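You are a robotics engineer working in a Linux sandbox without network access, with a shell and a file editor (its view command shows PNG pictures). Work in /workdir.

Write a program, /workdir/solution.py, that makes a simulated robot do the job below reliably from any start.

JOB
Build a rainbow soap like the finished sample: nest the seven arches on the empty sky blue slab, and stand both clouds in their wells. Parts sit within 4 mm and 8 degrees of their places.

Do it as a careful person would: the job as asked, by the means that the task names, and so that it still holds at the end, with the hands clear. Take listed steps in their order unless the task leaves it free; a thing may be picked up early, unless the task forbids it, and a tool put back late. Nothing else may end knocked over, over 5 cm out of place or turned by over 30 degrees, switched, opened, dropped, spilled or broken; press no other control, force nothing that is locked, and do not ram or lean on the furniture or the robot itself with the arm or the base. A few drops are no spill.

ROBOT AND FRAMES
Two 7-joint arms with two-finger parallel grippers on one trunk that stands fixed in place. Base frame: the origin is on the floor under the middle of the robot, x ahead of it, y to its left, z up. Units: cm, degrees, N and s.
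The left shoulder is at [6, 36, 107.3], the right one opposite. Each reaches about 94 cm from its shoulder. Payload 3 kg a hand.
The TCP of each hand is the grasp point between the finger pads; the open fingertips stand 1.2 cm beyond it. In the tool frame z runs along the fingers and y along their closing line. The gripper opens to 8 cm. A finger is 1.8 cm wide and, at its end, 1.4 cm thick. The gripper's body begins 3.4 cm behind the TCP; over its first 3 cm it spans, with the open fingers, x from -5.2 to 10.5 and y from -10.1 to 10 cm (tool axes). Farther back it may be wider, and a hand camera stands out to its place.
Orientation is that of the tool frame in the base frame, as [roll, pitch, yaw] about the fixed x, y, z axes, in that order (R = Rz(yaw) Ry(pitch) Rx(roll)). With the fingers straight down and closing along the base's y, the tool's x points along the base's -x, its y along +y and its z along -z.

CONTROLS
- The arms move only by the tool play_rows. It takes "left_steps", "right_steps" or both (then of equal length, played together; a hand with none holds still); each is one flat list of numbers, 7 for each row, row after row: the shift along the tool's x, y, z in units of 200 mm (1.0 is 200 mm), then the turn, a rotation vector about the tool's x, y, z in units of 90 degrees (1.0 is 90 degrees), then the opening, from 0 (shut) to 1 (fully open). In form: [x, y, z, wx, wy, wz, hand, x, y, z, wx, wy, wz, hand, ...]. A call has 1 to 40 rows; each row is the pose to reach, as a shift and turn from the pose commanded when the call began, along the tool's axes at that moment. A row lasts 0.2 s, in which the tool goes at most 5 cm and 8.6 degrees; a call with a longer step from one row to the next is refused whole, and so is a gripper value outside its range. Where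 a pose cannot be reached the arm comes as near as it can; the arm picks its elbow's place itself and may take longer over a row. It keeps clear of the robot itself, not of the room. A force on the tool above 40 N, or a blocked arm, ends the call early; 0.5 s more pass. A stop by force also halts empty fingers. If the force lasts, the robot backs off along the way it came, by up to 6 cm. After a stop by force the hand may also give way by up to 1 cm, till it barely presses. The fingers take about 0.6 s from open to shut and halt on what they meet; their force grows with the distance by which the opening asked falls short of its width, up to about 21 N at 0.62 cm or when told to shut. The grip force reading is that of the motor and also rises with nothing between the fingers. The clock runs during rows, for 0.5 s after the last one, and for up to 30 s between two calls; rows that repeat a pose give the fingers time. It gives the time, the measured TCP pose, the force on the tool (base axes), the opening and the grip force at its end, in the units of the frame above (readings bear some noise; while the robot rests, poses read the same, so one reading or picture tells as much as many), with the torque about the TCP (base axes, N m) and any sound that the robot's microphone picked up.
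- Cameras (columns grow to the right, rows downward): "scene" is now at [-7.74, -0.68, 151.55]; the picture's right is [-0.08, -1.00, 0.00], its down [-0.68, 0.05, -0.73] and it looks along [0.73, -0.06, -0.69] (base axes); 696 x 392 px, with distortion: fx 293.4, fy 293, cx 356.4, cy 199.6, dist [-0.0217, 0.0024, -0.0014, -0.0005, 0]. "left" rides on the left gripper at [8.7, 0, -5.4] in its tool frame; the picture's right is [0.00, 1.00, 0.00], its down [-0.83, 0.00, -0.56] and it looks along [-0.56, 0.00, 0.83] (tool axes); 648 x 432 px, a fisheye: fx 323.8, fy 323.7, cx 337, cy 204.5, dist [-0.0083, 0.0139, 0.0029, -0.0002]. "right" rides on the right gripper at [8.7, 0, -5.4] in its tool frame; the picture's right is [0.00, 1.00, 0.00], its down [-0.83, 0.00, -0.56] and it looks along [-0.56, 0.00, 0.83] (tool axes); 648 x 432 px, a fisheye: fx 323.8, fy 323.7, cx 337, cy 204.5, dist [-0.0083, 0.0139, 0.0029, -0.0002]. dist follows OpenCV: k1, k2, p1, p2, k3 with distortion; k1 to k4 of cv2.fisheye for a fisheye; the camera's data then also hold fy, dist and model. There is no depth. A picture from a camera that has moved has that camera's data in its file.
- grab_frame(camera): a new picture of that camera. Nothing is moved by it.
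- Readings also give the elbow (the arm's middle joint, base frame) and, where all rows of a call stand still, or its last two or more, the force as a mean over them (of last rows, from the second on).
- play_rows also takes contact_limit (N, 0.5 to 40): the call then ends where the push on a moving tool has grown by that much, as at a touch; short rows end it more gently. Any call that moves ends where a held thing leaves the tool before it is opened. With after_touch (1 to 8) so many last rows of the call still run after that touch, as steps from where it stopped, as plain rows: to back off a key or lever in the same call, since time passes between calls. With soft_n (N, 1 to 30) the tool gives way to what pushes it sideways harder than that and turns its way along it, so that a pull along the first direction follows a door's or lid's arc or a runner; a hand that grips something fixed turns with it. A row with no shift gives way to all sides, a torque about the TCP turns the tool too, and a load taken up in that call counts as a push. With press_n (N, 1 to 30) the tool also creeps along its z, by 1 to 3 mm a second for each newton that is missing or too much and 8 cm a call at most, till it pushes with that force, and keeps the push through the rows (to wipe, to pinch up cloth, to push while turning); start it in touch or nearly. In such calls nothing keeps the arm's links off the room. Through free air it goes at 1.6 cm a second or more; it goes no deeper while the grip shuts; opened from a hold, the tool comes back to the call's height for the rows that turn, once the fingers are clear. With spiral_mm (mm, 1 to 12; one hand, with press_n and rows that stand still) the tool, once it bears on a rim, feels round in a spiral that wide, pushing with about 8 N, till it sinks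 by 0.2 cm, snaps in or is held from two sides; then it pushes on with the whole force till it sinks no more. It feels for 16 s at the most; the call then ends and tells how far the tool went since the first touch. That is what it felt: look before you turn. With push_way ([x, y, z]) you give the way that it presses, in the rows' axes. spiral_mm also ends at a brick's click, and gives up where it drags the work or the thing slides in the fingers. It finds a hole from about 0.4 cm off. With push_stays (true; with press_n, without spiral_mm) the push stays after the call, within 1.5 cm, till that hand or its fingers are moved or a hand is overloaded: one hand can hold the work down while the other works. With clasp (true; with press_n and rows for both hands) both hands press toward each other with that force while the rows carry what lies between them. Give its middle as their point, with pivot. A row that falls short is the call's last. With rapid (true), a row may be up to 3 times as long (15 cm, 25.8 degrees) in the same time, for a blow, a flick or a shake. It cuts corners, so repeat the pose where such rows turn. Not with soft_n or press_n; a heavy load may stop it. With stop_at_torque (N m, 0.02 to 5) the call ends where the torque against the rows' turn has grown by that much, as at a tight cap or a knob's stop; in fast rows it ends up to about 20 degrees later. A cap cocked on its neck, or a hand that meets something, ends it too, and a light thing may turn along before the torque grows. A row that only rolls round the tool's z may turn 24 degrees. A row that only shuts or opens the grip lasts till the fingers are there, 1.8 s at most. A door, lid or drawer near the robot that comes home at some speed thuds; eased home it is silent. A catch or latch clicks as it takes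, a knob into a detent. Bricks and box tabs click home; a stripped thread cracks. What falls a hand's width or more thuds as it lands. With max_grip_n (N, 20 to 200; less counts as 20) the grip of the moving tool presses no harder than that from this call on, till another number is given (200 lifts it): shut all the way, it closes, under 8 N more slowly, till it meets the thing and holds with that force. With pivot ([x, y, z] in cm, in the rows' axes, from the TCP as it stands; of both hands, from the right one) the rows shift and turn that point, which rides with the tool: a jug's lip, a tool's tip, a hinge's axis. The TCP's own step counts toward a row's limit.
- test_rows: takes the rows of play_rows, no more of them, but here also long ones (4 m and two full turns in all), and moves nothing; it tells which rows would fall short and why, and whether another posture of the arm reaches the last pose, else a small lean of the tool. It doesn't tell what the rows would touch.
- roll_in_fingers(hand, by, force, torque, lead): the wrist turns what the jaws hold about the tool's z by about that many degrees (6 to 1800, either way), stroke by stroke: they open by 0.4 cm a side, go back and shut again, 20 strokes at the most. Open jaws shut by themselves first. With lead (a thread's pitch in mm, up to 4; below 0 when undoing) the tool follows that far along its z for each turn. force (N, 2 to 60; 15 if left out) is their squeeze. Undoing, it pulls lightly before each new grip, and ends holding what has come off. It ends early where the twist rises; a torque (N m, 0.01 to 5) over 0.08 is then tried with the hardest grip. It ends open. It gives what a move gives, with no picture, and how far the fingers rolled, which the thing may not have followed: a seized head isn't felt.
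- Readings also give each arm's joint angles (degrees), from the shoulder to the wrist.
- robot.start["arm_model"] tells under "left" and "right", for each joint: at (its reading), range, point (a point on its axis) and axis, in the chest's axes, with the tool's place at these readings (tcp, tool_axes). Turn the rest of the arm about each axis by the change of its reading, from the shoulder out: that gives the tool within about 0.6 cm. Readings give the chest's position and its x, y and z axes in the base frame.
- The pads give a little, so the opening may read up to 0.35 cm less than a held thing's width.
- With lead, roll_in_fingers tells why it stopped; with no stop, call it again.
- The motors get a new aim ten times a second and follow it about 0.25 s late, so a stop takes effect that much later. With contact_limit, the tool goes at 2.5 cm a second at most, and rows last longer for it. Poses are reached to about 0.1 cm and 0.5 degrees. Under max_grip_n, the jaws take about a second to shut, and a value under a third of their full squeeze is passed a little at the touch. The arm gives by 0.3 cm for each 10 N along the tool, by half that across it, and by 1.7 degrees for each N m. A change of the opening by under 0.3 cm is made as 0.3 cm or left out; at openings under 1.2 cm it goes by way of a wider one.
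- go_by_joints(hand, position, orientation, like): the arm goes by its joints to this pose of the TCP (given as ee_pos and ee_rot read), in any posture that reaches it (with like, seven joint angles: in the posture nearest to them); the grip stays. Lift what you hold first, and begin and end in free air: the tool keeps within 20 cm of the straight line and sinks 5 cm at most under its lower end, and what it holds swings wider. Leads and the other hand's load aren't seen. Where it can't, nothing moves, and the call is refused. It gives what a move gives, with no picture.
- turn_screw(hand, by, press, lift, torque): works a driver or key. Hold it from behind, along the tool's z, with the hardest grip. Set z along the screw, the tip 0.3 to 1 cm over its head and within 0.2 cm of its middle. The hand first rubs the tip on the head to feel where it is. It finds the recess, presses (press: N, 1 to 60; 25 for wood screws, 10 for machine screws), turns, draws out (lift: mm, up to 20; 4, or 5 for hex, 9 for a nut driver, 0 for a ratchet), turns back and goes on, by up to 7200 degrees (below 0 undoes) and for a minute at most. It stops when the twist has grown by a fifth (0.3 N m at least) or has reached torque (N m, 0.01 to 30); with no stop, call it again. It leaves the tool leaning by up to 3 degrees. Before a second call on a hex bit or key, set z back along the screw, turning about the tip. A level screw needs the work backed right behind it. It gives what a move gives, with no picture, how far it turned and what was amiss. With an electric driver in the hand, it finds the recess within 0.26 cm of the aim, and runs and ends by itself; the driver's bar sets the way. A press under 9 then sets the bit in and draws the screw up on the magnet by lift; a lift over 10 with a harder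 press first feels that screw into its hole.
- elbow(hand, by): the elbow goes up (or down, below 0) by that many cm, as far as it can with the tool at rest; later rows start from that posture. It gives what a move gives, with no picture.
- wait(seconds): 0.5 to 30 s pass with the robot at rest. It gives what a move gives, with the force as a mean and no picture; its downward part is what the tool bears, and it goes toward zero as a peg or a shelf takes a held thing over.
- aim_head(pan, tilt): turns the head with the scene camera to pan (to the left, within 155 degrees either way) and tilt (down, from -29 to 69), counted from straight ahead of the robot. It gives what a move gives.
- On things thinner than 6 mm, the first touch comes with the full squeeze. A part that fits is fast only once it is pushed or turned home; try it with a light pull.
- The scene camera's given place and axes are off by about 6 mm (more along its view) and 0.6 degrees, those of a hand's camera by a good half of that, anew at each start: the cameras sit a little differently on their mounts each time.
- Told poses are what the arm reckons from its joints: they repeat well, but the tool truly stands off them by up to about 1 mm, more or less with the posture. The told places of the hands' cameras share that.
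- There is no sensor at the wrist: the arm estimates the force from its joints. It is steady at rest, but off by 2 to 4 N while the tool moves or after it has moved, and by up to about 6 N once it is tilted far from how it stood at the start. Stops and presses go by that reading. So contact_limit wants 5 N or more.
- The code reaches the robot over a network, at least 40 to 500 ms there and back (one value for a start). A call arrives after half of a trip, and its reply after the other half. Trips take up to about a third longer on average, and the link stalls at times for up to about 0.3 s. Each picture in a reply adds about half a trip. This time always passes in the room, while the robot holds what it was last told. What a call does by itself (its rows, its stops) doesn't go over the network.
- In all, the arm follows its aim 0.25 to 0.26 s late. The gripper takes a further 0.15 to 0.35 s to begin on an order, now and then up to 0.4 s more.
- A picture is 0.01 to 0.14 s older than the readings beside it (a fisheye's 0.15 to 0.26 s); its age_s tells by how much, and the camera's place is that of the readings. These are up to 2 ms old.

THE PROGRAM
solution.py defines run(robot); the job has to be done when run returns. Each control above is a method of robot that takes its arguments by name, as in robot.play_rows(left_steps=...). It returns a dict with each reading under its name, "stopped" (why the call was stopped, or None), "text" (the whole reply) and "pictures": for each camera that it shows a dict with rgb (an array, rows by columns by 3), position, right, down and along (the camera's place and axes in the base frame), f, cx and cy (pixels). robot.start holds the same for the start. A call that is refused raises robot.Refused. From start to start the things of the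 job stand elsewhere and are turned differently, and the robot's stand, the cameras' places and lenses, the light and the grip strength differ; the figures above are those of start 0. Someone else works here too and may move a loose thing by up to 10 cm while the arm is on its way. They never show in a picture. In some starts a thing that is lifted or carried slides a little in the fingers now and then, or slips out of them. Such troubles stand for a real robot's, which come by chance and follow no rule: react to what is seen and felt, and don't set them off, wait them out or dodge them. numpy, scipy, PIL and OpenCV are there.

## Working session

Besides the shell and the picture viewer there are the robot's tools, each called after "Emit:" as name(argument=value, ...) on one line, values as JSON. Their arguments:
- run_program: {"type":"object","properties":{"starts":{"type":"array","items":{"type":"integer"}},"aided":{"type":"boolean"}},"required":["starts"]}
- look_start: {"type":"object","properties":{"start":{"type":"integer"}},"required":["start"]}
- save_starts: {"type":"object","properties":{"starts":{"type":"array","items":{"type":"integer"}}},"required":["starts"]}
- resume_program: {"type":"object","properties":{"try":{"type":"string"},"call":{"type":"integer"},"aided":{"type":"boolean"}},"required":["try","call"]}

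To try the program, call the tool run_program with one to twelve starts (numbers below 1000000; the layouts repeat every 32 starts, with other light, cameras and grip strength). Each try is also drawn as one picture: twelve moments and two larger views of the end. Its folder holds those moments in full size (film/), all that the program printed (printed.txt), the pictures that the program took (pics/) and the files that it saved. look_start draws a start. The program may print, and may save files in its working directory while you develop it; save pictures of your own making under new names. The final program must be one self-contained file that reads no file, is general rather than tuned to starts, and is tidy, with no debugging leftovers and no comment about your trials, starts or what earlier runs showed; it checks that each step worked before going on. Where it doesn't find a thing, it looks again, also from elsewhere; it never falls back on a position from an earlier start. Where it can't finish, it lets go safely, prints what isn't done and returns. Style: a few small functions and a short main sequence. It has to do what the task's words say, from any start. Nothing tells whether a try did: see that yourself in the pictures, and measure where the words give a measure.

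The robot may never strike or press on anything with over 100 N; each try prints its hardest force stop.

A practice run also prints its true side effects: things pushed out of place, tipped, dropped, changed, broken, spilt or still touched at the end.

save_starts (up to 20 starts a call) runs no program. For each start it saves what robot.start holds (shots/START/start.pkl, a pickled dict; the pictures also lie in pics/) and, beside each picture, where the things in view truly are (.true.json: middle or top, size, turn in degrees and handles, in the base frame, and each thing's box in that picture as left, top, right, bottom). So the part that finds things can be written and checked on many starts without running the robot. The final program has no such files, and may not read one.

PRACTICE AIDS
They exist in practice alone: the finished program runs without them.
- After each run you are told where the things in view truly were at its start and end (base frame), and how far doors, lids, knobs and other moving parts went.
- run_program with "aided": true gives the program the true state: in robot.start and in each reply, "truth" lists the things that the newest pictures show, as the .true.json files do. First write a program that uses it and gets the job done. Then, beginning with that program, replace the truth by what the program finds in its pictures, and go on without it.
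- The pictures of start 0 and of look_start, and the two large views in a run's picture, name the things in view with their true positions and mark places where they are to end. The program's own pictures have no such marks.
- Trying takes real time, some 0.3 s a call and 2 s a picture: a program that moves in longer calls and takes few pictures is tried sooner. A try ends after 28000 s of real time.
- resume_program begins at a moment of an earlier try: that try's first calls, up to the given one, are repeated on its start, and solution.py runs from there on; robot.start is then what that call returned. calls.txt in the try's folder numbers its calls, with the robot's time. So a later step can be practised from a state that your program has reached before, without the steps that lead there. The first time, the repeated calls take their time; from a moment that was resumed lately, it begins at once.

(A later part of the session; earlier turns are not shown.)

```bash
cd /workdir; ls; cat mk.sh; wc -l src/*.py; cat src/a_geometry.py
```

```text
ba.py
cam.py
dev.py
devarm.py
ed.py
ev_search.py
ev_slab.py
exp_cloud.py
exp_drop.py
exp_elbow.py
exp_pull.py
exp_slip.py
exp_touch.py
exp_tumble.py
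m2.py
maps.py
mk.sh
mkdrop.sh
mktumble.sh
mont.py
mp.py
o1.txt
o2.txt
pics
plan_test.py
reach.py
runs
shots
solution.py
src
src_v1
st.py
start0
sv.py
t.py
t2.py
t3.py
tab.py
tail.py
tail_survey.py
truth.py
v
#!/bin/bash
cd /workdir; cat src/*.py tail.py > solution.py; python3 -m pyflakes solution.py 2>/dev/null; python3 -c "import ast;ast.parse(open('solution.py').read())"
  324 src/a_geometry.py
  220 src/b_vision.py
   96 src/c_arm.py
  208 src/d_bench.py
  149 src/e_plan.py
  232 src/f_work.py
 1229 total
"""Build the rainbow soap: nest seven arches on the empty slab, then stand two clouds in its wells.

Things are found by colour in the hand cameras and measured by fitting their outlines.
Lengths are in cm and angles in degrees. A pose is a 4 x 4 matrix. A thing's own frame has
its origin in the middle of its foot, x along its length, y along its depth and z up.
"""
from collections import namedtuple
from contextlib import suppress
from functools import lru_cache
from itertools import islice, product

import cv2
import numpy as np
from numpy.linalg import inv, norm
from scipy.ndimage import gaussian_filter, maximum_filter
from scipy.spatial.transform import Rotation

# The soap.
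RADII = dict(purple=1.40, blue=2.06, teal=2.72, green=3.38, yellow=4.04, orange=4.70, red=5.36)
WALL, DEPTH = 0.6, 3.4                          # of every arch
CLOUD_LENGTH, CLOUD_DEPTH = 4.0, 1.4
SLAB_LENGTH, SLAB_DEPTH, RIM, FLOOR = 13.18, 7.16, 1.69, 1.39
RECESS = (0.0, 1.19, 5.42, 1.74)                # middle and half size on the slab's top
WELLS = ((-3.7, -2.17, 2.04, 0.74), (3.7, -2.17, 2.04, 0.74))

# Ranges of hue and saturation, once the table top is balanced to WOOD.
WOOD = np.array([1.0, 0.76, 0.35])
COLOURS = dict(red=(-15, 14, 0.3, 1), orange=(14, 31, 0.4, 1), yellow=(45, 70, 0.45, 1),
               green=(85, 145, 0.25, 1), teal=(148, 183, 0.35, 1), blue=(210, 245, 0.3, 1),
               purple=(248, 325, 0.2, 1), sky=(70, 212, 0, 0.6), white=(-30, 150, 0, 0.47),
               wooden=(28, 50, 0.5, 0.85), wood=(32, 44, 0.55, 0.85))

# The robot.
TIP = 1.2                                       # fingertips beyond the TCP
OPEN = 8.0
SPARE, LET_GO = 1.2, 0.8                        # opening beyond a part's width, to take it and to leave it
HOOK = 7.0                                      # opening at which both fingertips fit into the recess
TOUCH = 15                                      # N
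BITE = 0.6                                      # how far the fingertips reach over an arch's wall
PAD = (0.966, 0.913, -0.52, 0.88)               # half width, thickness, top and tip of a finger pad
LEANS = (0, -8, 8, -15, 15, -22, 22, -30, 30, -38, 38)
STEEP_LEANS = (42, 62, 90, 118, 152)
ARM_LENGTH, WRIST_BACK, WRIST_ASIDE, WRIST_ROLL = 71.9, 20.7, 8.8, 158
ATTEMPTS = 20
X, Y, Z = np.eye(3)


# ---------------------------------------------------------------- poses

def frame(shift=(0, 0, 0), turn=(0, 0, 0)):
    """The pose with this position and rotation vector."""
    pose = np.eye(4)
    pose[:3, :3] = cv2.Rodrigues(np.radians(np.asarray(turn, float)))[0]
    pose[:3, 3] = shift
    return pose


def apply(pose, points):
    return points @ pose[:3, :3].T + pose[:3, 3]


def offset(start, end):
    """Shift and rotation vector from one pose to another, in the axes of the first."""
    step = inv(start) @ end
    return np.r_[step[:3, 3], Rotation.from_matrix(step[:3, :3]).as_rotvec(degrees=True)]


def nudged(pose, step, axes=np.eye(3)):
    """The pose shifted and turned about its own origin, along the given axes."""
    result = frame(turn=axes @ step[3:]) @ pose
    result[:3, 3] = pose[:3, 3] + axes @ step[:3]
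    return result


def raised(pose, height):
    return frame(height * Z) @ pose


def pointing_down(position, yaw, lean=0):
    """A tool pose whose camera looks towards yaw; the fingers lean that way too."""
    return frame(position, yaw * Z) @ frame(turn=(180 - lean) * Y)


def direction(start, end):
    """The level unit vector from one point towards another, and its yaw."""
    x, y = (end - start)[:2]
    return np.array([x, y, 0]) / np.hypot(x, y), np.degrees(np.arctan2(y, x))


def best_of(results):
    return max(results, key=lambda result: result[0], default=(0, None))


FACINGS = (frame(), frame(turn=180 * Z))


# ---------------------------------------------------------------- shapes

class Shape:
    """A solid: its signed distance, points on its surface and the edges to look for.

    An edge sample holds five vectors: its point, its direction, a direction into the solid
    and the normals of its two faces. With no second normal it is the border of a dark face.
    """

    def __init__(self, distance, points, edges=np.zeros((0, 5, 3))):
        self.distance, self.points, self.edges = distance, points, edges
        self.middle = (points.min(0) + points.max(0)) / 2
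        self.radius = norm(points - self.middle, axis=1).max()

    def joined(self, other, pose):
        """This shape with another one standing on it."""
        back = inv(pose)
        return Shape(lambda p: np.minimum(self.distance(p), other.distance(apply(back, p))),
                     np.vstack([self.points, apply(pose, other.points)]), self.edges)


def between(start, end, spacing=0.35):
    """Evenly spaced points from start up to, but without, end."""
    return np.linspace(start, end, int(norm(np.subtract(end, start)) / spacing) + 1, endpoint=False)


def arc(x, z, radius, start, end):
    angles = np.radians(np.linspace(start, end, int(abs(end - start) / 6) + 1))
    return np.c_[x + radius * np.cos(angles), z + radius * np.sin(angles)]


def prism(profile, depth):
    """The solid whose counter-clockwise (x, z) profile is drawn out along y."""
    profile = np.asarray(profile, float)
    cell, low = 0.025, profile.min(0) - 4
    size = ((profile.max(0) + 4 - low) / cell).astype(int)
    inside = cv2.fillPoly(np.zeros(size[::-1], np.uint8), [np.int32(np.round((profile - low) / cell))], 1)
    field = cell * (cv2.distanceTransform(1 - inside, cv2.DIST_L2, 5) - cv2.distanceTransform(inside, cv2.DIST_L2, 5))

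    def distance(points):
        index = np.clip((points[..., ::2] - low) / cell + 0.5, 0, size - 1).astype(int)
        return np.maximum(field[index[..., 1], index[..., 0]], np.abs(points[..., 1]) - depth / 2)

    ring = np.insert(np.vstack([between(a, b) for a, b in zip(profile, np.roll(profile, -1, 0))]), 1, 0, axis=1)
    chords = np.roll(ring, -1, 0) - ring
    along = chords / norm(chords, axis=1, keepdims=True)
    normal, across = np.cross(Y, along), np.tile(Y, (len(ring), 1))
    before = np.roll(normal, 1, 0)
    edges = [np.stack([ring + chords / 2 + side * depth / 2 * Y, along, -normal - side * Y, normal, side * across], 1)
             for side in (-1, 1)]
    edges += [np.stack([ring + y * Y, across, -normal - before, normal, before], 1)
              for y in np.linspace(0.15 - depth / 2, depth / 2 - 0.15, int(depth / 0.3))]
    edges = np.vstack(edges)
    return Shape(distance, edges[:, 0], edges)


def dark_border(start, end, inward, normal, spacing=0.35):
    points = between(start, end, spacing)[1:]
    along = np.subtract(end, start) / norm(np.subtract(end, start))
    return np.array([[point, along, inward, normal, np.zeros(3)] for point in points])


def box_distance(points, boxes):
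    """Distance to the nearest of some boxes, each given by its low and high corner."""
    points = points[..., None, :]
    return np.maximum(boxes[:, 0] - points, points - boxes[:, 1]).max(-1).min(-1)


def block(length, depth, height):
    return prism([(-length / 2, 0), (length / 2, 0), (length / 2, height), (-length / 2, height)], depth)


def arch_shape(radius):
    return prism(np.vstack([arc(0, 0, radius, 0, 180), arc(0, 0, radius - WALL, 180, 0)]), DEPTH)


def cloud_shape():
    lobes = [arc(1.15, 1.1, 0.85, 0, 90), arc(0, 1.55, 1.1, 22, 158), arc(-1.15, 1.1, 0.85, 90, 180)]
    return prism(np.vstack([[(-CLOUD_LENGTH / 2, 0), (CLOUD_LENGTH / 2, 0)], *lobes]), CLOUD_DEPTH)


def slab_shape():
    solid = block(SLAB_LENGTH, SLAB_DEPTH, RIM)
    holes = np.array([[(x - a, y - b, FLOOR), (x + a, y + b, RIM + 9)] for x, y, a, b in (RECESS, *WELLS)])
    walls = []
    for (x0, y0, _), (x1, y1, _) in holes:
        for z, inward in ((RIM, -Z), (FLOOR, Z)):
            walls += [dark_border((x0, y0, z), (x1, y0, z), inward, Y), dark_border((x0, y1, z), (x1, y1, z), inward, -Y),
                      dark_border((x0, y0, z), (x0, y1, z), inward, X), dark_border((x1, y0, z), (x1, y1, z), inward, -X)]
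    walls = np.vstack(walls)
    walls = walls[np.abs(walls[:, 0, 0]) > 1.2]           # the core breaks the walls in the middle
    return Shape(lambda p: np.maximum(solid.distance(p), -box_distance(p, holes)), solid.points,
                 np.vstack([solid.edges, walls]))


def soap_shape(parts):
    """The slab with these parts in their seats."""
    shape = slab_shape()
    for part in [part for part in parts if part.radius][-1:]:
        shape = shape.joined(prism(arc(0, 0, part.radius, 0, 180), DEPTH), part.seat)
    for part in [part for part in parts if not part.radius]:
        shape = shape.joined(part.shape, part.seat)
    return shape


@lru_cache
def hand_shape(opening, with_camera=True):
    """Fingers, body, side box and camera in the tool frame."""
    y = opening / 2
    finger = np.array([[(-0.9, y, -0.7), (0.9, y + 1.4, TIP)], [(-1, y + 0.8, -1.4), (1, y + 2.0, -0.6)],
                       [(-1.1, y + 0.8, -3.4), (1.1, y + 2.7, -1.3)]])
    boxes = np.vstack([finger, np.sort(finger * (1, -1, 1), axis=1),
                       [[(-2.1, -10.3, -5), (2.1, 10.3, -3.4)], [(-2.9, -10.3, -12), (2.9, 10.3, -5)],
                        [(-5.3, -2, -9), (-2, 2, -4.4)], [(7.2, -1.8, -9), (10.8, 1.8, -4.8)]]])
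    boxes = boxes if with_camera else boxes[:-1]
    return Shape(lambda p: box_distance(p, boxes), np.array([corner for box in boxes for corner in product(*box.T)]))


def pads_shape(opening):
    """The borders of the black finger pads, as the hand's own camera sees them."""
    (x, thick, top, tip), edges = PAD, []
    for side in (-1, 1):
        near, far = side * (opening / 2 + 0.2), side * (opening / 2 + thick)
        edges += [dark_border((x, near, tip), (x, far, tip), -Z, X, 0.08),
                  dark_border((-x, near, top), (-x, far, top), X, -Z, 0.08),
                  dark_border((x, far, tip), (x, far, top), -side * Y, X, 0.15),
                  dark_border((x, far, top), (-x, far, top), -side * Y, -Z, 0.15)]
    edges = np.vstack(edges)
    return Shape(lambda p: np.ones(p.shape[:-1]), edges[:, 0], edges)


class Thing:
    def __init__(self, name, colour, shape, pose=None):
        self.name, self.colour, self.shape, self.pose = name, colour, shape, pose
        self.was_lost = False

    def lose(self):
        self.pose, self.was_lost = None, True

    def at(self, pose):
        return Thing(self.name, self.colour, self.shape, pose)

    def points(self):
        return apply(self.pose, self.shape.points)

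    def middle(self):
        return apply(self.pose, self.shape.middle)

    def gap(self, others):
        """How near the other things come, up to 4; below zero they reach into this one."""
        back, middle = inv(self.pose), self.middle()
        near = [other for other in others if norm(other.middle() - middle) < self.shape.radius + other.shape.radius + 4]
        return min([self.shape.distance(apply(back @ other.pose, other.shape.points)).min() for other in near] + [4])

    def covers(self, spot):
        """Whether this thing stands on that spot of the table."""
        return self.shape.distance(apply(inv(self.pose), spot + 0.5 * Z)) < 0.3

    def hides(self, points, eye, margin):
        """Which of the points lie behind this thing, or within margin of that, as seen from eye."""
        back, middle, radius = inv(self.pose), self.shape.middle, self.shape.radius + 0.3
        points, eye = apply(back, points), apply(back, eye)
        length = norm(eye - points, axis=1)
        rays = (eye - points) / length[:, None]
        nearest = ((middle - points) * rays).sum(1)
        close = norm(points + nearest[:, None] * rays - middle, axis=1) < radius
        way = np.clip(nearest[close, None] + np.arange(-radius, radius, 0.3), 0.1, length[close, None])
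        hidden = np.zeros(len(points), bool)
        hidden[close] = self.shape.distance(points[close, None] + way[..., None] * rays[close, None]).min(1) < margin
        return hidden


# The tool's pose on a part, the part's width there, how the part is tilted to be set down, and a cost.
Grip = namedtuple("Grip", "pose width tilt cost")


class Part(Thing):
    """An arch (with its radius) or a cloud, its seat on the slab and the ways to hold it."""

    def __init__(self, colour, hole):
        self.radius, self.hole, self.seat = RADII.get(colour), hole, frame((*hole[:2], FLOOR))
        self.placed, self.tries = False, 0
        if self.radius:
            super().__init__(colour + " arch", colour, arch_shape(self.radius))
        else:
            super().__init__("cloud", colour, cloud_shape())
        self.foot = self.shape.points[:, :2].max(0)
        self.on_face = frame(self.foot[1] * Z + self.shape.middle[2] * Y, 90 * X)
        self.on_back = frame(2 * self.shape.middle[2] * Z, 180 * X)
        legs = (-1, 1) if 2 * self.foot[0] + SPARE > OPEN else (0,)
        faces, ends = ([hold(lean) for lean in LEANS] for hold in (self.by_faces, self.by_ends))
        self.seating_grips = faces if self.radius else ends
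        self.grips = faces + (ends[:1] if self.radius else ends) * (legs == (0,))
        self.grips += [self.by_ends(side * lean, leg) for side, lean, leg in product((-1, 1), STEEP_LEANS, legs)]

    def by_faces(self, lean):
        pose = pointing_down((0, 0, 0), 0, lean) @ frame(-((self.radius or 1.8) - BITE + TIP) * Z)
        return Grip(pose, 2 * self.foot[1], frame(), abs(lean) / 40)

    def by_ends(self, lean, leg=0):
        """A grip on both ends, or on one leg of a large arch. With a steep lean it rights a fallen part."""
        side = np.sign(lean) if abs(lean) > 40 else 0
        height = 0.35 if abs(lean) > 90 or (self.radius and not side) else 0.85     # where it is widest
        middle = (leg * (self.foot[0] - WALL / 2), -side * max(0.2, self.foot[1] - 1), height)
        edge = side * self.foot[1] * Y
        tilt = frame(edge, -12 * side * X) @ frame(-edge) if abs(lean) < 90 else frame()
        return Grip(pointing_down(middle, 90, lean) @ frame(-1.1 * Z), WALL + 0.3 if leg else 2 * self.foot[0],
                    tilt, abs(lean) / 40 + bool(self.radius))

    def sits(self, slab, highest):
        """Whether the part stands in its seat, either way round, and no higher than that."""
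        errors = [offset(slab.pose @ self.seat @ facing, self.pose) for facing in FACINGS]
        return any(error[2] < highest and norm(error[:2]) < 0.35 and norm(error[3:]) < 6 for error in errors)

    def way_in(self, shoulder):
        """Poses on the slab by which the part goes in: one corner first, which finds the walls by touch."""
        corner = np.sign(shoulder[:2] - self.seat[:2, 3])
        corner[1] = corner[1] if self.radius else -1
        snug = corner * (np.abs(self.hole[2:] - self.foot) < 0.2)
        pivot, tilt = np.r_[corner * self.foot, 0], np.degrees(np.arctan(0.2 / self.foot)) * snug

        def pose(x, y, z, tilted):
            turn = frame(turn=tilted[0] * tilt[0] * Y) @ frame(turn=-tilted[1] * tilt[1] * X)
            return self.seat @ frame(pivot + np.r_[snug * (x, y), z]) @ turn @ frame(-pivot)

        along = [pose(0.18, -0.18, 0.05, (1, 1)), pose(0.12, -0.18, 0.05, (0, 1))] if snug[0] else []
        return [pose(-0.18, -0.18, 0.8, (1, 1)), pose(-0.18, -0.18, 0.05, (1, 1)), *along,
                pose(0.12, 0.18, 0.05, (0, 1)), pose(0.12, 0.12, 0.05, (0, 0)), pose(0.12, 0.12, -0.02, (0, 0))]
```

```bash
cd /workdir; cat src/b_vision.py src/c_arm.py
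```

```text
# ---------------------------------------------------------------- seeing

CELL = 0.4
GRID = np.stack(np.meshgrid(np.arange(35, 115, CELL), np.arange(-60, 60, CELL), 0, indexing="ij"), -1)[:, :, 0]
# How freely a fit may shift and turn a thing.
LEVEL, STANDING, LOOSE = (2, 2, 0, 0, 0, 30), (2, 2, 1, 0, 0, 30), (2, 2, 1, 15, 15, 30)
FINE, COARSE = (0.4, 0.2, 0.1, 0), (1.2, 0.8, 0.4, 0.2, 0.1, 0)     # how far each round of a fit looks for edges
GOOD, SURE = 0.42, 0.8                          # shares of edges that agree in a true fit, and in no false one


class View:
    """One picture of a hand camera, with the tool pose and the opening at which it was taken."""

    def __init__(self, arm, picture):
        self.arm, self.lens, self.tool, self.opening = arm, picture, arm.pose, arm.width
        self.rgb = cv2.GaussianBlur(np.float32(picture["rgb"]) / 255, (0, 0), 0.8)
        self.hand = Thing("hand", None, hand_shape(self.opening, with_camera=False), self.tool)

    def camera(self):
        return self.tool @ self.arm.mount

    def project(self, points, camera=None):
        local = apply(inv(self.camera() if camera is None else camera), points)
        aside = norm(local[..., :2], axis=-1, keepdims=True) + 1e-9
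        angle = np.arctan2(aside, local[..., 2:])
        bent = angle * np.polyval([*self.lens["dist"][3::-1], 1], angle ** 2)
        return local[..., :2] / aside * bent * (self.lens["f"], self.lens["fy"]) + (self.lens["cx"], self.lens["cy"])

    def shows(self, pixels, margin=4):
        height, width = self.rgb.shape[:2]
        in_circle = norm(pixels - (self.lens["cx"], self.lens["cy"]), axis=-1) < 1.02 * self.lens["f"]
        return in_circle & ((pixels > margin) & (pixels < (width - margin, height - margin))).all(-1)

    def masked(self, pixels):
        """Which of the pixels lie level with the fingers, or beyond them."""
        return pixels[..., 1] > self.project(np.array([1, 0, TIP]), self.arm.mount)[1]

    def read(self, pixels):
        """The colours at a table of pixels."""
        return cv2.remap(self.rgb, np.float32(pixels), None, cv2.INTER_LINEAR, borderMode=cv2.BORDER_REPLICATE)

    def sees(self, points, others=()):
        """Which of the points lie in the picture and clear of the hand and the other things."""
        seen = self.shows(self.project(points))
        for other in (self.hand, *others):
            seen[seen] = ~other.hides(points[seen], self.camera()[:3, 3], 0.12)
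        return seen

    def has_colour(self, colour, pixels):
        balanced = self.read(pixels) * np.float32(self.arm.balance)
        hue, saturation, _ = cv2.split(cv2.cvtColor(balanced, cv2.COLOR_RGB2HSV))
        low, high, palest, deepest = COLOURS[colour]
        found = ((hue - low) % 360 <= high - low) & (saturation >= palest) & (saturation <= deepest)
        return found | (saturation < 0.08) if colour == "white" else found


class Outline:
    """The edges of a thing that a view should show, each paired with the edge found near it."""

    def __init__(self, view, thing, others, reach):
        self.view, edges = view, thing.shape.edges
        eye = view.camera()[:3, 3]
        sight = apply(inv(thing.pose), eye) - edges[:, 0]
        facing = np.einsum("nij,nj->ni", edges[:, 3:], sight) / norm(sight, axis=1, keepdims=True)
        edges = edges[np.where(edges[:, 4].any(1), facing.prod(1) < 0, facing[:, 0] > 0.2)]
        edges = edges[~thing.hides(apply(thing.pose, edges[:, 0]), eye, -0.06)]
        self.whole = len(edges)
        if thing.colour:
            edges = edges[view.sees(apply(thing.pose, edges[:, 0]), others)]
        self.count, self.points, self.sure = len(edges), edges[:, 0], np.zeros(0, bool)
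        self.normals = self.targets = np.zeros((0, 2))
        self.reach = max(2.5, round(reach * view.lens["f"] / norm(sight, axis=1).mean()))
        if self.count:
            self.search(thing, edges)

    def search(self, thing, edges):
        """Look along each edge's normal for a step in colour, best one from the thing's own."""
        pixels, ahead, inner = (self.view.project(apply(thing.pose, edges[:, 0] + step))
                                for step in (0, 0.02 * edges[:, 1], 0.02 * edges[:, 2]))
        normals = (ahead - pixels)[:, ::-1] * (1, -1)
        normals *= np.sign(((pixels - inner) * normals).sum(1, keepdims=True))
        normals /= norm(normals, axis=1, keepdims=True) + 1e-9
        way = np.arange(-self.reach - 2.5, self.reach + 2.6, 0.5)
        probes = pixels[:, None] + way[:, None] * normals[:, None]
        colours, dark = self.view.read(probes), ~edges[:, 4].any(1, keepdims=True)
        change = colours[:, 2:] - colours[:, :-2]
        strength = np.where(dark, change.sum(2) / 3 ** 0.5, norm(change, axis=2))
        own = self.view.has_colour(thing.colour or "white", probes)
        if thing.colour == "sky":                         # its sides are grey in the shade
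            own |= self.view.has_colour("white", probes)
        darker = (colours[:, 10:].sum(2) < 0.7 * colours[:, :-10].sum(2)) & (thing.colour == "white")
        sure = dark | (maximum_filter(own, (1, 5))[:, :-10] & (maximum_filter(~own, (1, 5))[:, 10:] | darker))
        peaks = (strength[:, 4:-4] >= strength[:, 3:-5]) & (strength[:, 4:-4] > strength[:, 5:-3])
        score = peaks * strength[:, 4:-4] * np.exp(-0.5 * (way[5:-5] / self.reach) ** 2) * np.where(sure, 1, 0.2)
        best, rows = score.argmax(1), np.arange(len(edges))
        before, peak, after = (strength[rows, best + k] for k in (3, 4, 5))
        where = way[best + 5] + 0.25 * (after - before) / np.maximum(2 * peak - before - after, 1e-6)
        found = score[rows, best] > 0.01
        self.points, self.normals, self.sure = self.points[found], normals[found], sure[rows, best][found]
        self.targets = (pixels + where[:, None] * normals)[found]

    def misfit(self, pose, camera=None):
        """How far the edges, with the thing at this pose, stand outside those found; 3 is the reach."""
        pixels = self.view.project(apply(pose, self.points), camera)
        return ((pixels - self.targets) * self.normals).sum(1) * 3 / self.reach


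def solve(misfit, prior, freedom):
    """Robust least squares for a small step; freedom is the spread allowed about the prior."""
    freedom = np.asarray(freedom, float)
    free, step = np.flatnonzero(freedom), np.zeros(len(freedom))
    errors, stiffness = misfit(step), freedom[free] ** -2
    slopes = np.array([misfit(0.01 * unit) - errors for unit in np.eye(len(step))[free]]).T / 0.01
    for _ in range(5):
        weighted = slopes.T / (1 + (errors + slopes @ step[free]) ** 2)
        step[free] = np.linalg.solve(weighted @ slopes + np.diag(stiffness), stiffness * prior[free] - weighted @ errors)
    return step


def fit(thing, views, others=(), freedom=LEVEL, reaches=(0.8, 0.4, 0.2, 0.1, 0), axes=np.eye(3)):
    """Fit the thing's outline to the views. Gives the share of its edges that agree, and the pose."""
    pose, total = thing.pose, np.zeros(6)
    for reach in reaches:
        outlines = [Outline(view, thing.at(pose), others, reach) for view in views]
        step = solve(lambda s: np.hstack([line.misfit(nudged(pose, s, axes)) for line in outlines]), -total, freedom)
        pose, total = nudged(pose, step, axes), total + step
    agreeing = sum((line.sure & (np.abs(line.misfit(pose)) < 1.8)).sum() for line in outlines)
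    return agreeing / max(sum(line.count for line in outlines), 0.3 * outlines[0].whole), pose


def find_pads(views):
    """A first camera mount: the shift that puts the pads' borders on steps from dark to light."""
    arm, shifts, score = views[0].arm, np.array(list(product(np.arange(-1, 1.01, 0.1), repeat=3))), 0
    for view in views:
        edges = pads_shape(view.opening).edges
        pixels = (view.project(edges[:, 0] + depth * edges[:, 2] - shifts[:, None], arm.mount) for depth in (-0.15, 0.15))
        outer, inner = (view.read(at).mean(2) + 0.05 for at in pixels)
        score += np.clip(np.log(outer / inner), -0.3, 0.3).mean(1)
    arm.mount = frame(shifts[score.argmax()]) @ arm.mount


def calibrate(views, slab=None, others=()):
    """Refine an arm's camera mount from its finger pads and, if given, from the slab."""
    arm, total = views[0].arm, np.zeros(12)
    freedom = (0.3,) * 3 + (0.1,) * 3 + ((1, 1, 1, 0, 0, 5) if slab else (0,) * 6)
    for reach in (0.2, 0.1, 0, 0):
        pads = [Outline(view, Thing("pads", None, pads_shape(view.opening), view.tool), [], reach) for view in views]
        slabs = [Outline(view, slab, others, 2 * reach) for view in views if slab]

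        def misfit(step):
            mount = nudged(arm.mount, step[:6])
            return np.hstack([line.misfit(np.eye(4), mount) for line in pads]
                             + [line.misfit(nudged(slab.pose, step[6:]), line.view.tool @ mount) for line in slabs])

        step = solve(misfit, -total, freedom)
        arm.mount, total = nudged(arm.mount, step[:6]), total + step
        if slab:
            slab.pose = nudged(slab.pose, step[6:])


def balance_white(view):
    """Set the arm's colour gains so that the table top comes out as WOOD."""
    pixels = view.project(GRID + (view.tool[2, 3] - 30) * Z)
    wooden = view.read(pixels)[view.has_colour("wooden", pixels) & view.shows(pixels)] + 0.01
    if len(wooden):
        view.arm.balance = WOOD / np.median(wooden / wooden[:, :1], 0)


def colour_map(view, colour, height):
    """Where the view shows this colour on the level GRID at that height, and where it shows anything."""
    pixels = view.project(GRID + height * Z)
    shown = view.shows(pixels) & ~view.masked(pixels)
    weight = view.read(pixels).min(2) if colour == "white" else 1       # the floor is pale too, but darker
    return weight * (view.has_colour(colour, pixels) & shown), shown


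def find_level(views):
    """The height at which two views agree best on where the soap's colours lie."""
    def agreement(height):
        maps = np.array([[colour_map(view, colour, height)[0] for colour in (*RADII, "sky")] for view in views])
        return (maps.all(0).sum((1, 2)) / (maps.any(0).sum((1, 2)) + 1)).sum()

    rough = max(np.arange(55, 96, 2), key=agreement)
    return max(rough + np.arange(-1.5, 2, 0.5), key=agreement)


def seeds(thing, views, others, level):
    """Spots on the table that show a patch of the thing's colour and size, and no twin of it."""
    found, shown = np.sum([colour_map(view, thing.colour, level + thing.shape.middle[2]) for view in views], 0)
    share, size = found / np.maximum(shown, 1), 0.4 * thing.shape.radius / CELL
    blobs = gaussian_filter(share, size) - gaussian_filter(share, 2 * size)
    peaks = (blobs == maximum_filter(blobs, 2 * size)) & (blobs > 0.04)
    twins = [other for other in others if other.name in (thing.name, "sample")]
    spots = GRID[peaks][np.argsort(-blobs[peaks])] + level * Z
    return [spot for spot in spots if not any(twin.covers(spot) for twin in twins)][:12 if thing.colour == "white" else 3]


def match(thing, spot, views, others, freedom, fallen=False):
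    """The best fit of the thing near a spot, standing at any yaw or, if it may have fallen, lying."""
    views = sorted(views, key=lambda view: norm(view.camera()[:3, 3] - spot) + 99 * ~view.sees(spot[None] + Z)[0])
    starts = [frame(spot, yaw * Z) for yaw in range(0, 180, 30)]
    if fallen:
        starts += [start @ rest for start in starts for rest in (thing.on_face, FACINGS[1] @ thing.on_face, thing.on_back)]
    _, pose = best_of(fit(thing.at(start), views[:2], others, freedom, (1.5, 0.8, 0.4)) for start in starts)
    found = thing.at(fit(thing.at(pose), views[:2 + fallen], others, freedom)[1])
    qualities = [fit(found, [view], others, (0.2, 0.2, 0, 0, 0, 1), (0.4, 0.2, 0))[0] for view in views[:2 + fallen]]
    return np.mean(qualities) * all(min(found.gap([other]), other.gap([found])) > -0.5 for other in others), found.pose


def colour_share(thing, views, others=()):
    """How much of the thing the views show, and how much of that has the thing's colour."""
    edges = thing.shape.edges[thing.shape.edges[:, 4].any(1)][::3]
    points, whole, found = apply(thing.pose, edges[:, 0] + 0.15 * edges[:, 2]), 0, []
    for view in views:
        near_side = points[~thing.hides(points, view.camera()[:3, 3], -0.25)]
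        whole = max(whole, len(near_side))
        found += list(view.has_colour(thing.colour, view.project(near_side)[None])[0][view.sees(near_side, others)])
    return len(found) / whole, sum(found) / max(len(found), 20)


# ---------------------------------------------------------------- moving

class Trouble(Exception):
    """A step did not work out."""


class Arm:
    def __init__(self, robot, side):
        self.robot, self.side, self.sign = robot, side, 1 if side == "left" else -1
        self.shoulder = np.add(robot.start["chest position"], (6, 36 * self.sign, 0))
        self.load = self.held = self.hold = None    # the part in the fingers, its pose in the tool frame, its grip
        self.read(robot.start)
        self.aim, self.opening, self.balance = self.pose, OPEN, np.ones(3)
        self.rest = pointing_down(self.shoulder + (38, 4 * self.sign, 2), 0)
        picture = robot.start["pictures"][side]
        axes = Rotation.from_matrix(np.transpose([picture[key] for key in ("right", "down", "along")]))
        self.mount = inv(self.pose) @ frame(picture["position"], axes.as_rotvec(degrees=True))
        self.first_view = View(self, picture)

    def read(self, reply):
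        turn = Rotation.from_euler("xyz", reply[self.side + "_ee_rot"], degrees=True)
        self.pose = frame(reply[self.side + "_ee_pos"], turn.as_rotvec(degrees=True))
        self.width, self.twist = reply[self.side + "_gripper_width"], reply[self.side + "_joint angles"][2]
        if self.load:
            self.load.pose = self.pose @ self.held

    def look(self):
        return View(self, self.robot.grab_frame(camera=self.side)["pictures"][self.side])

    def heading(self, pose):
        """The tool's yaw, counted on from the middle of the wrist's range, and that middle."""
        middle = direction(self.shoulder, pose[:3, 3])[1] - 45 * self.sign
        return middle + (np.degrees(np.arctan2(-pose[0, 1], pose[1, 1])) - middle + 180) % 360 - 180, middle

    def slack(self, pose):
        """By how much the pose lies within reach."""
        wrist = pose[:3, 3] - WRIST_BACK * pose[:3, 2] - self.shoulder
        along = wrist @ pose[:3, 2]
        stretch = np.hypot(along, np.sqrt(wrist @ wrist - along ** 2) - WRIST_ASIDE)
        return min(ARM_LENGTH - stretch, (WRIST_ROLL - abs(np.subtract(*self.heading(pose)))) / 5)

    def line(self, start, end, step):
        """Poses along a straight line, turning the way that keeps the wrist within its range."""
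        first, last = self.heading(start)[0], self.heading(end)[0]
        lean = frame(turn=-first * Z) @ start
        tilt = offset(lean, frame(turn=-last * Z) @ end)[3:]
        count = int(max(norm(end[:3, 3] - start[:3, 3]) / step, (abs(last - first) + norm(tilt)) / 8)) + 1
        for share in np.arange(1, count + 1) / count:
            pose = frame(turn=(first + share * (last - first)) * Z) @ lean @ frame(turn=share * tilt)
            pose[:3, 3] = start[:3, 3] + share * (end[:3, 3] - start[:3, 3])
            yield pose

    def play(self, poses, **options):
        """Play one row for each pose. Tells whether the tool got to the last one."""
        rows = [np.r_[offset(self.aim, pose) / (20, 20, 20, 90, 90, 90), self.opening / OPEN] for pose in poses]
        reply = self.robot.play_rows(**{self.side + "_steps": np.ravel(rows).tolist()}, max_grip_n=20, **options)
        self.read(reply)
        error = offset(poses[-1], self.pose)
        arrived = not reply["stopped"] and norm(error[:3]) < 0.6 and norm(error[3:]) < 3
        self.aim = poses[-1] if arrived else self.pose
        if self.load and ("left the tool" in str(reply["stopped"]) or self.width < self.hold.width - 0.6):
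            part, self.load = self.load, None
            part.lose()
            raise Trouble(f"the {part.name} slipped out of the fingers")
        return arrived

    def move(self, *waypoints, step=3, **options):
        poses = [pose for ends in zip((self.aim, *waypoints), waypoints) for pose in self.line(*ends, step)]
        poses += poses[-1:] * 2
        return all(self.play(poses[first:first + 20], **options) for first in range(0, len(poses), 20))

    def settle(self):
        """In free air: raise the elbow if it has sunk, and take up the aim anew if a stop has changed it."""
        if abs(self.twist) > 25:
            self.read(self.robot.elbow(hand=self.side, by=40))
        error = offset(self.aim, self.pose)
        log("settle", self.load or Thing("", None, None), norm(error[:3]), None, None, error) if norm(error[:3]) > 0.13 or norm(error[3:]) > 0.35 else None
        if norm(error[:3]) > 0.17 or norm(error[3:]) > 0.5:
            self.aim = self.pose

    def ease(self, *waypoints, step=0.5):
        """Move slowly, and stop at a touch."""
        if not self.move(*waypoints, step=step, contact_limit=TOUCH):
            raise Trouble(f"the {self.side} hand was stopped on its way")

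    def grip(self, opening):
        self.opening = min(opening, OPEN)
        self.play([self.aim] * 2)

    def let_go(self):
        """Open a little, and draw the fingers back."""
        self.load = None
        self.grip(self.hold.width + LET_GO)
        self.ease(self.aim @ frame(-2 * Z))
```

```bash
cd /workdir; cat src/d_bench.py src/e_plan.py
```

```text
# ---------------------------------------------------------------- the table and what is on it

SURVEYS = ((64, -18, 2, -15), (70, -17, -7, -8), (60, -2, -3, -12))     # from the shoulder; lean
CLUTTER_HEIGHT = 4.8                            # taken for anything on the table that is not soap


class Bench:
    def __init__(self, robot):
        self.arms = [Arm(robot, side) for side in ("right", "left")]
        self.parts = [Part(colour, RECESS) for colour in RADII] + [Part("white", well) for well in WELLS]
        self.slab = Thing("slab", "sky", slab_shape())
        self.sample = Thing("sample", "sky", soap_shape(self.parts))
        self.table = self.clutter = self.room = self.headroom = None

    def things(self):
        return [self.sample, self.slab, *(part for part in self.parts[::-1] if not part.placed)]

    def others(self, *these):
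        return [thing for thing in self.things() if thing.pose is not None and thing not in these]

    def missing(self):
        return [thing for thing in self.things() if thing.pose is None]

    def placed(self):
        return [part for part in self.parts if part.placed]

    def mark(self, part, placed):
        part.placed = placed
        self.slab.shape = soap_shape(self.placed())

    def free_arms(self, spot):
        """The arms with empty fingers, the one nearest to the spot last."""
        return sorted((arm for arm in self.arms if not arm.load), key=lambda arm: -norm(arm.shoulder - spot))

    def room_at(self, points):
        """How far these points all lie from clutter and from the table's edge."""
        cells = np.clip((points[:, :2] - GRID[0, 0, :2]) / CELL + 0.5, 0, np.subtract(self.room.shape, 1)).astype(int)
        return self.room[cells[:, 0], cells[:, 1]].min()

    def above(self, arm, tool):
        """The tool pose, raised if need be so that hand and load pass over the finished soap."""
        lowest = apply(tool, hand_shape(OPEN).points)[:, 2].min()
        if arm.load:
            lowest = min(lowest, apply(tool @ arm.held, arm.load.shape.points)[:, 2].min())
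        return raised(tool, max(0, self.table + FLOOR + RADII["red"] + 1 - lowest)) if self.table else tool

    def park(self, arm):
        if norm(offset(arm.aim, arm.rest)[:3]) > 1:
            arm.move(self.above(arm, arm.aim), arm.rest)
            arm.settle()

    def travel(self, arm, goal):
        """Go over to above the goal, once the other arm is out of the way."""
        self.park(self.arms[1 - self.arms.index(arm)])
        if not arm.move(self.above(arm, arm.aim), self.above(arm, goal)):
            self.park(arm)
            raise Trouble(f"the {arm.side} hand did not get there")
        arm.settle()

    def look_around(self, arm, middle):
        """Three views of a spot, from near by."""
        way, yaw = direction(arm.shoulder, middle)
        spot = middle - way * max(2, norm((middle - arm.shoulder)[:2]) - 77)
        views = []
        for turn in (-75, 0, 75):
            self.travel(arm, pointing_down((*spot[:2], self.table + 13), yaw + turn))
            views.append(arm.look())
        return views


# ---------------------------------------------------------------- finding things

def survey(bench):
    """Look down on the table, from more and more places, until nothing is missing."""
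    views, found = [], []
    for ahead, aside, up, lean in SURVEYS:
        for arm in sorted(bench.arms, key=lambda arm: arm.aim[2, 3]):
            arm.move(bench.above(arm, arm.aim), pointing_down(arm.shoulder + (ahead, aside * arm.sign, up), 0, lean))
        views += [arm.look() for arm in bench.arms]
        if bench.table is None:
            get_bearings(bench, views)
        forget_moved(bench, views, [thing for thing in bench.others() if thing not in found])
        found += [thing for thing in bench.missing() if search(bench, thing, views)]
        if not bench.missing():
            break
    if bench.slab.pose is None:
        raise Trouble("the empty slab was not found")
    if bench.slab in found:
        inspect_slab(bench)
    for part in bench.missing():
        if part is not bench.sample:
            seek(bench, part, views)
    map_clutter(bench, views)


def get_bearings(bench, views):
    for view in views:
        balance_white(view)
        find_pads([view, view.arm.first_view])
        calibrate([view, view.arm.first_view])
    bench.table = find_level(views) - 1.2
    views += [arm.first_view for arm in bench.arms]


def forget_moved(bench, views, things):
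    """Forget the places of those things that should be in plain sight and are not."""
    for thing in things:
        seen, share = colour_share(thing, views, bench.others(thing))
        log("share", thing, share, None, views[0], (round(seen, 2),)) if seen > 0.3 and share < 0.7 else None
        if seen > 0.4 and share < 0.25 and not any(arm.load is thing for arm in bench.arms):
            thing.lose()


def search(bench, thing, views):
    """Find a thing that stands on the table and shows well. The sample is known by its red arch."""
    others, table = bench.others(), bench.table
    if thing is bench.sample:
        red = bench.parts[len(RADII) - 1]
        arches = [match(red, spot, views, others, STANDING) for spot in seeds(red, views, others, table + FLOOR)]
        poses = [(quality, pose @ facing @ inv(red.seat)) for (quality, pose), facing in product(arches, FACINGS)]
        fits = [(quality * colour_share(thing.at(pose), views)[1], pose) for quality, pose in poses]
    else:
        freedom = STANDING if thing is bench.slab else LEVEL
        fits = [match(thing, spot, views, others, freedom) for spot in seeds(thing, views, others, table)]
    quality, pose = best_of(fits)
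    log("search", thing, quality, pose, None, sorted(round(float(q), 2) for q, _ in fits)[-3:-1])
    if quality > (SURE if thing in bench.parts and (thing.was_lost or not thing.radius) else GOOD):
        thing.pose = pose
        bench.table = pose[2, 3] if thing is bench.slab else table
    return thing.pose is not None


def seek(bench, part, views):
    """Look closely at the likeliest spots for a part that may have fallen, even onto the slab."""
    others = bench.others()

    def matches(views, spots, freedom):
        return [match(part, spot + RIM * Z * bench.slab.covers(spot), views, others, freedom, True) for spot in spots]

    guesses = matches(views, seeds(part, views, others, bench.table), LEVEL)
    for _, guess in sorted((guess for guess in guesses if guess[0] > 0.2), key=lambda guess: -guess[0])[:3]:
        middle = np.r_[part.at(guess).middle()[:2], bench.table]
        near = bench.look_around(bench.free_arms(middle)[-1], middle)
        spots = [spot for spot in seeds(part, near, others, bench.table) if norm(spot - middle) < 6]
        quality, pose = best_of(matches(near, [middle, *spots[:1]], LEVEL))
        if quality < SURE or bench.slab.covers(middle):
            quality, pose = best_of([(quality, pose), *matches(near, [middle, *spots[:1]], LOOSE)])
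        log("seek", part, quality, pose, near[1], (round(_, 2),))
        if quality > 0.55:
            part.pose = pose
            return


def inspect_slab(bench):
    """Look at the slab from near by: which way it faces, how high the table is, how the cameras sit."""
    slab, guess, levels = bench.slab, bench.slab.pose, []
    for arm in bench.free_arms(slab.middle()):
        slab.pose = None
        views = bench.look_around(arm, guess[:3, 3])
        quality, guess = best_of(fit(slab.at(guess @ facing), views, bench.others(), STANDING) for facing in FACINGS)
        if quality < GOOD:
            raise Trouble("the slab is not where it was")
        slab.pose = guess
        calibrate(views, slab, bench.others(slab))
        levels.append(slab.pose[2, 3])
        log("inspect", slab, quality, slab.pose, views[1], arm.side)
    for thing in bench.others(slab):
        thing.pose = raised(thing.pose, np.mean(levels) - bench.table)
    bench.table = slab.pose[2, 3] = np.mean(levels)


def map_clutter(bench, views):
    """Note where the table is free, and where it is covered by other things than soap."""
    def cover(cells):
        return cv2.fillConvexPoly(np.zeros(GRID.shape[:2], np.uint8), cv2.convexHull(np.int32(cells[:, ::-1] + 0.5)), 1)

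    def trimmed(cells, size):
        return cv2.morphologyEx(np.uint8(cells), cv2.MORPH_OPEN, np.ones((size, size)))

    wooden, shown = np.sum([colour_map(view, "wood", bench.table) for view in views], 0)
    top, bare = cover(np.argwhere(trimmed((wooden == shown) & (shown > 1), 8))), wooden > 0
    for thing in bench.others(*(arm.load for arm in bench.arms)):
        bare |= maximum_filter(cover((thing.points()[:, :2] - GRID[0, 0, :2]) / CELL), 5) > 0
    clutter = trimmed(~bare, 4)
    bench.room, bench.headroom = (CELL * cv2.distanceTransform(free, cv2.DIST_L2, 5)
                                  for free in (top * (1 - clutter), 1 - top * clutter))
    bench.clutter = GRID[::2, ::2][clutter[::2, ::2] > 0] + (bench.table + CLUTTER_HEIGHT) * Z


def locate(bench, thing, view, least=GOOD):
    """Measure a thing anew in a view from near by."""
    quality, pose = fit(thing, [view], bench.others(thing))
    log("locate", thing, quality, pose, view)
    if quality < least:
        thing.lose()
        raise Trouble(f"the {thing.name} is not where it was")
    thing.pose = pose


def check_neighbours(bench, view, *these):
    """Make sure, once for each, that no thing near the hand has been moved."""
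    near = [thing for thing in bench.others(*these) if norm((thing.middle() - view.tool[:3, 3])[:2]) < 20 and not thing.was_lost]
    forget_moved(bench, [view], near)
    for thing in near:
        if thing.pose is None:
            raise Trouble(f"the {thing.name} has been moved")


# ---------------------------------------------------------------- planning

# A way to move a part: by which arm and grip, and which way round it is at the start and at the goal.
Route = namedtuple("Route", "risk arm grip start_facing goal_facing")


def risk(bench, arm, tool, opening, others, margin=0.6):
    """How near the hand comes to the end of its reach or to things; infinite if it is too near."""
    hand = Thing("hand", None, hand_shape(opening), tool)
    if arm.slack(tool) < margin or hand.points()[:, 2].min() < bench.table - 0.1:
        return np.inf
    gap = hand.gap(others)
    near = bench.clutter[norm(bench.clutter - tool[:3, 3], axis=1) < 14]
    clutter = hand.shape.distance(apply(inv(tool), near)).min(initial=1)
    return np.inf if gap < 0.1 else 3 * max(0, 0.6 - gap) + max(0, 0.3 - clutter) + 0.5 / arm.slack(tool)


def safest_facing(bench, arm, poses, grasp, opening, others, margin=0.6):
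    """The risk of holding a part at all these poses, and the way round that makes it least."""
    risks = [max(risk(bench, arm, pose @ facing @ grasp, opening, others, margin) for pose in poses) for facing in FACINGS]
    return min(risks), FACINGS[np.argmin(risks)]


def seating(part, slab, arm):
    """The most tilted and the last pose of the part on its way in."""
    way = part.way_in(apply(inv(slab), arm.shoulder))
    return [slab @ way[1], slab @ way[-1]]


def holds(bench, start, grips, others):
    """The ways to get hold of a part at this pose, as routes that have no goal yet."""
    found = []
    for arm, grip in product(bench.arms, grips):
        taking, facing = safest_facing(bench, arm, [start], grip.pose, grip.width + SPARE, others)
        found.append(Route(taking + grip.cost, arm, grip, facing, None))
    return [route for route in found if route.risk < np.inf]


def routes(bench, part, beginnings, goal=None):
    """Those holds that also let the part be set down at a goal, or else in its seat; the best first."""
    found, others = [], bench.others(part)
    for route in beginnings:
        arm, grip = route.arm, route.grip
        goals = seating(part, bench.slab.pose, arm) if goal is None else [goal]
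        leaving, facing = safest_facing(bench, arm, goals, grip.tilt @ grip.pose, grip.width + LET_GO, others)
        found.append(route._replace(risk=route.risk + leaving, goal_facing=facing))
    return sorted((route for route in found if route.risk < np.inf), key=lambda route: route.risk)


def routes_to_seat(bench, part, start):
    return routes(bench, part, holds(bench, start, part.seating_grips, bench.others(part)))


def has_room(part, pose, others):
    """Whether the part can come down to this pose with room all round."""
    return all(part.at(raised(pose, height)).gap(others) > 2.4 for height in (0, 2.5))


def free_spots(bench, part, avoid=()):
    """Spots of bare table with room for the part; first those in easy reach and far from clutter."""
    cells = bench.room[::5, ::5] > part.foot[0] + 1.5
    spots, others = GRID[::5, ::5][cells] + bench.table * Z, [*bench.others(part), *avoid]
    far = np.max([norm(spots - arm.shoulder, axis=1) for arm in bench.arms], 0)
    crowded = np.maximum(0, 14 - bench.headroom[::5, ::5][cells])
    for spot in spots[np.argsort(np.maximum(far, 70) + 2 * crowded + 0.3 * norm(spots - part.middle(), axis=1))]:
        if not any(other.covers(spot) for other in others):
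            poses = [frame(spot, yaw * Z) for yaw in (90, 0, 45, 135)]
            yield from (pose for pose in poses if has_room(part, pose, others))


def choose(part, ways):
    """The best route, or the next ones once it has been tried twice."""
    return ways[part.tries // 2 % len(ways)]


def shifts(bench, part, avoid):
    """Goals on the table, with a route to each: upright, or else lying so that the next grip rights the part."""
    others, spots = bench.others(part), list(islice(free_spots(bench, part, avoid), 60))
    beginnings = holds(bench, part.pose, part.grips, others)
    for goal in spots:
        ways = routes(bench, part, beginnings, goal)
        if ways and (avoid or routes_to_seat(bench, part, goal)):
            yield goal, choose(part, ways)
    for goal in [spot @ facing @ part.on_face for spot, facing in product(spots, FACINGS) if part.pose[2, 2] < 0.7]:
        ways = routes(bench, part, beginnings, goal) if has_room(part, goal, [*others, *avoid]) else []
        next_holds = holds(bench, goal, part.grips, others) if ways else []
        if any(routes(bench, part, next_holds, spot) for spot in spots[:12]):
            yield goal, choose(part, ways)


def within_reach(bench, pose, margin):
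    """Whether every part could be seated, were the slab at this pose."""
    for count, part in enumerate(bench.parts):
        others = [Thing("soap", None, soap_shape(bench.parts[:count]), pose), *bench.others(bench.slab, *bench.parts)]
        if all(safest_facing(bench, arm, seating(part, pose, arm), grip.pose, grip.width + LET_GO, others, margin)[0] == np.inf
               for grip, arm in product(part.seating_grips, bench.arms)):
            return False
    return True


def plan_pull(bench):
    """The shortest pull that brings all seats within reach and keeps the slab off the sample and the clutter."""
    slab = bench.slab
    ways = [direction(slab.middle(), arm.shoulder)[0] for arm in bench.arms] + [-X]
    for length, way in product(range(2, 16), ways):
        swept = [slab.at(frame(step * way) @ slab.pose) for step in range(1, length + 1)]
        if (min(thing.gap(bench.others(slab, *bench.parts)) for thing in swept) > 1 and bench.room_at(swept[-1].points()) > 0.5
                and within_reach(bench, swept[-1].pose, 1.8)):
            return length * way, swept
    raise Trouble("the slab cannot be brought within reach")


def plan_drag(bench, part):
    """The short slide that gives a hemmed-in part the most room."""
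    def room(way):
        swept = [part.at(frame(share * way) @ part.pose) for share in (0.1, 0.3, 0.6, 1)]
        return sum(min(thing.gap(bench.others(part)), bench.room_at(thing.points()) - 0.5) for thing in swept)

    return max((4 * frame(turn=yaw * Z)[:3, 0] for yaw in range(0, 360, 15)), key=room)


def hooks(slab):
    """Tool poses that put both fingertips into the slab's recess, each with a cost."""
    for yaw, lean in product((90, -90), LEANS):
        tips = pointing_down((0, RECESS[1], FLOOR + 0.08 + 0.9 * abs(np.sin(np.radians(lean)))), yaw, lean)
        yield slab.pose @ tips @ frame(-TIP * Z), abs(abs(lean) - 15) / 40


def presses(part):
    """Tool poses that press the shut fingertips lightly on the part's top, each with a cost."""
    points = part.points()
    top = points[points[:, 2] > points[:, 2].max() - 0.05]
    spot = (top.mean(0) if part.pose[2, 2] > 0.7 else top[norm(top - top.mean(0), axis=1).argmin()]) - 0.2 * Z
    for yaw, lean in product(range(0, 360, 30), LEANS[::2]):
        yield pointing_down(spot, yaw, lean) @ frame((-0.9 * np.sign(lean), 0, -TIP)), abs(lean) / 40


def safest_stroke(bench, thing, way, tools, opening):
    """The arm and the tool pose, on the thing, that are safest all along the way."""
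    others, strokes = bench.others(thing), []
    for (tool, cost), arm in product(tools, bench.arms):
        worst = max(risk(bench, arm, frame(share * way) @ tool, opening, others) for share in (0, 0.5, 1))
        strokes.append((-worst - cost, arm, inv(thing.pose) @ tool))
    safety, arm, tool = best_of(strokes)
    if safety == -np.inf:
        raise Trouble(f"the fingers cannot get at the {thing.name}")
    return arm, tool
```

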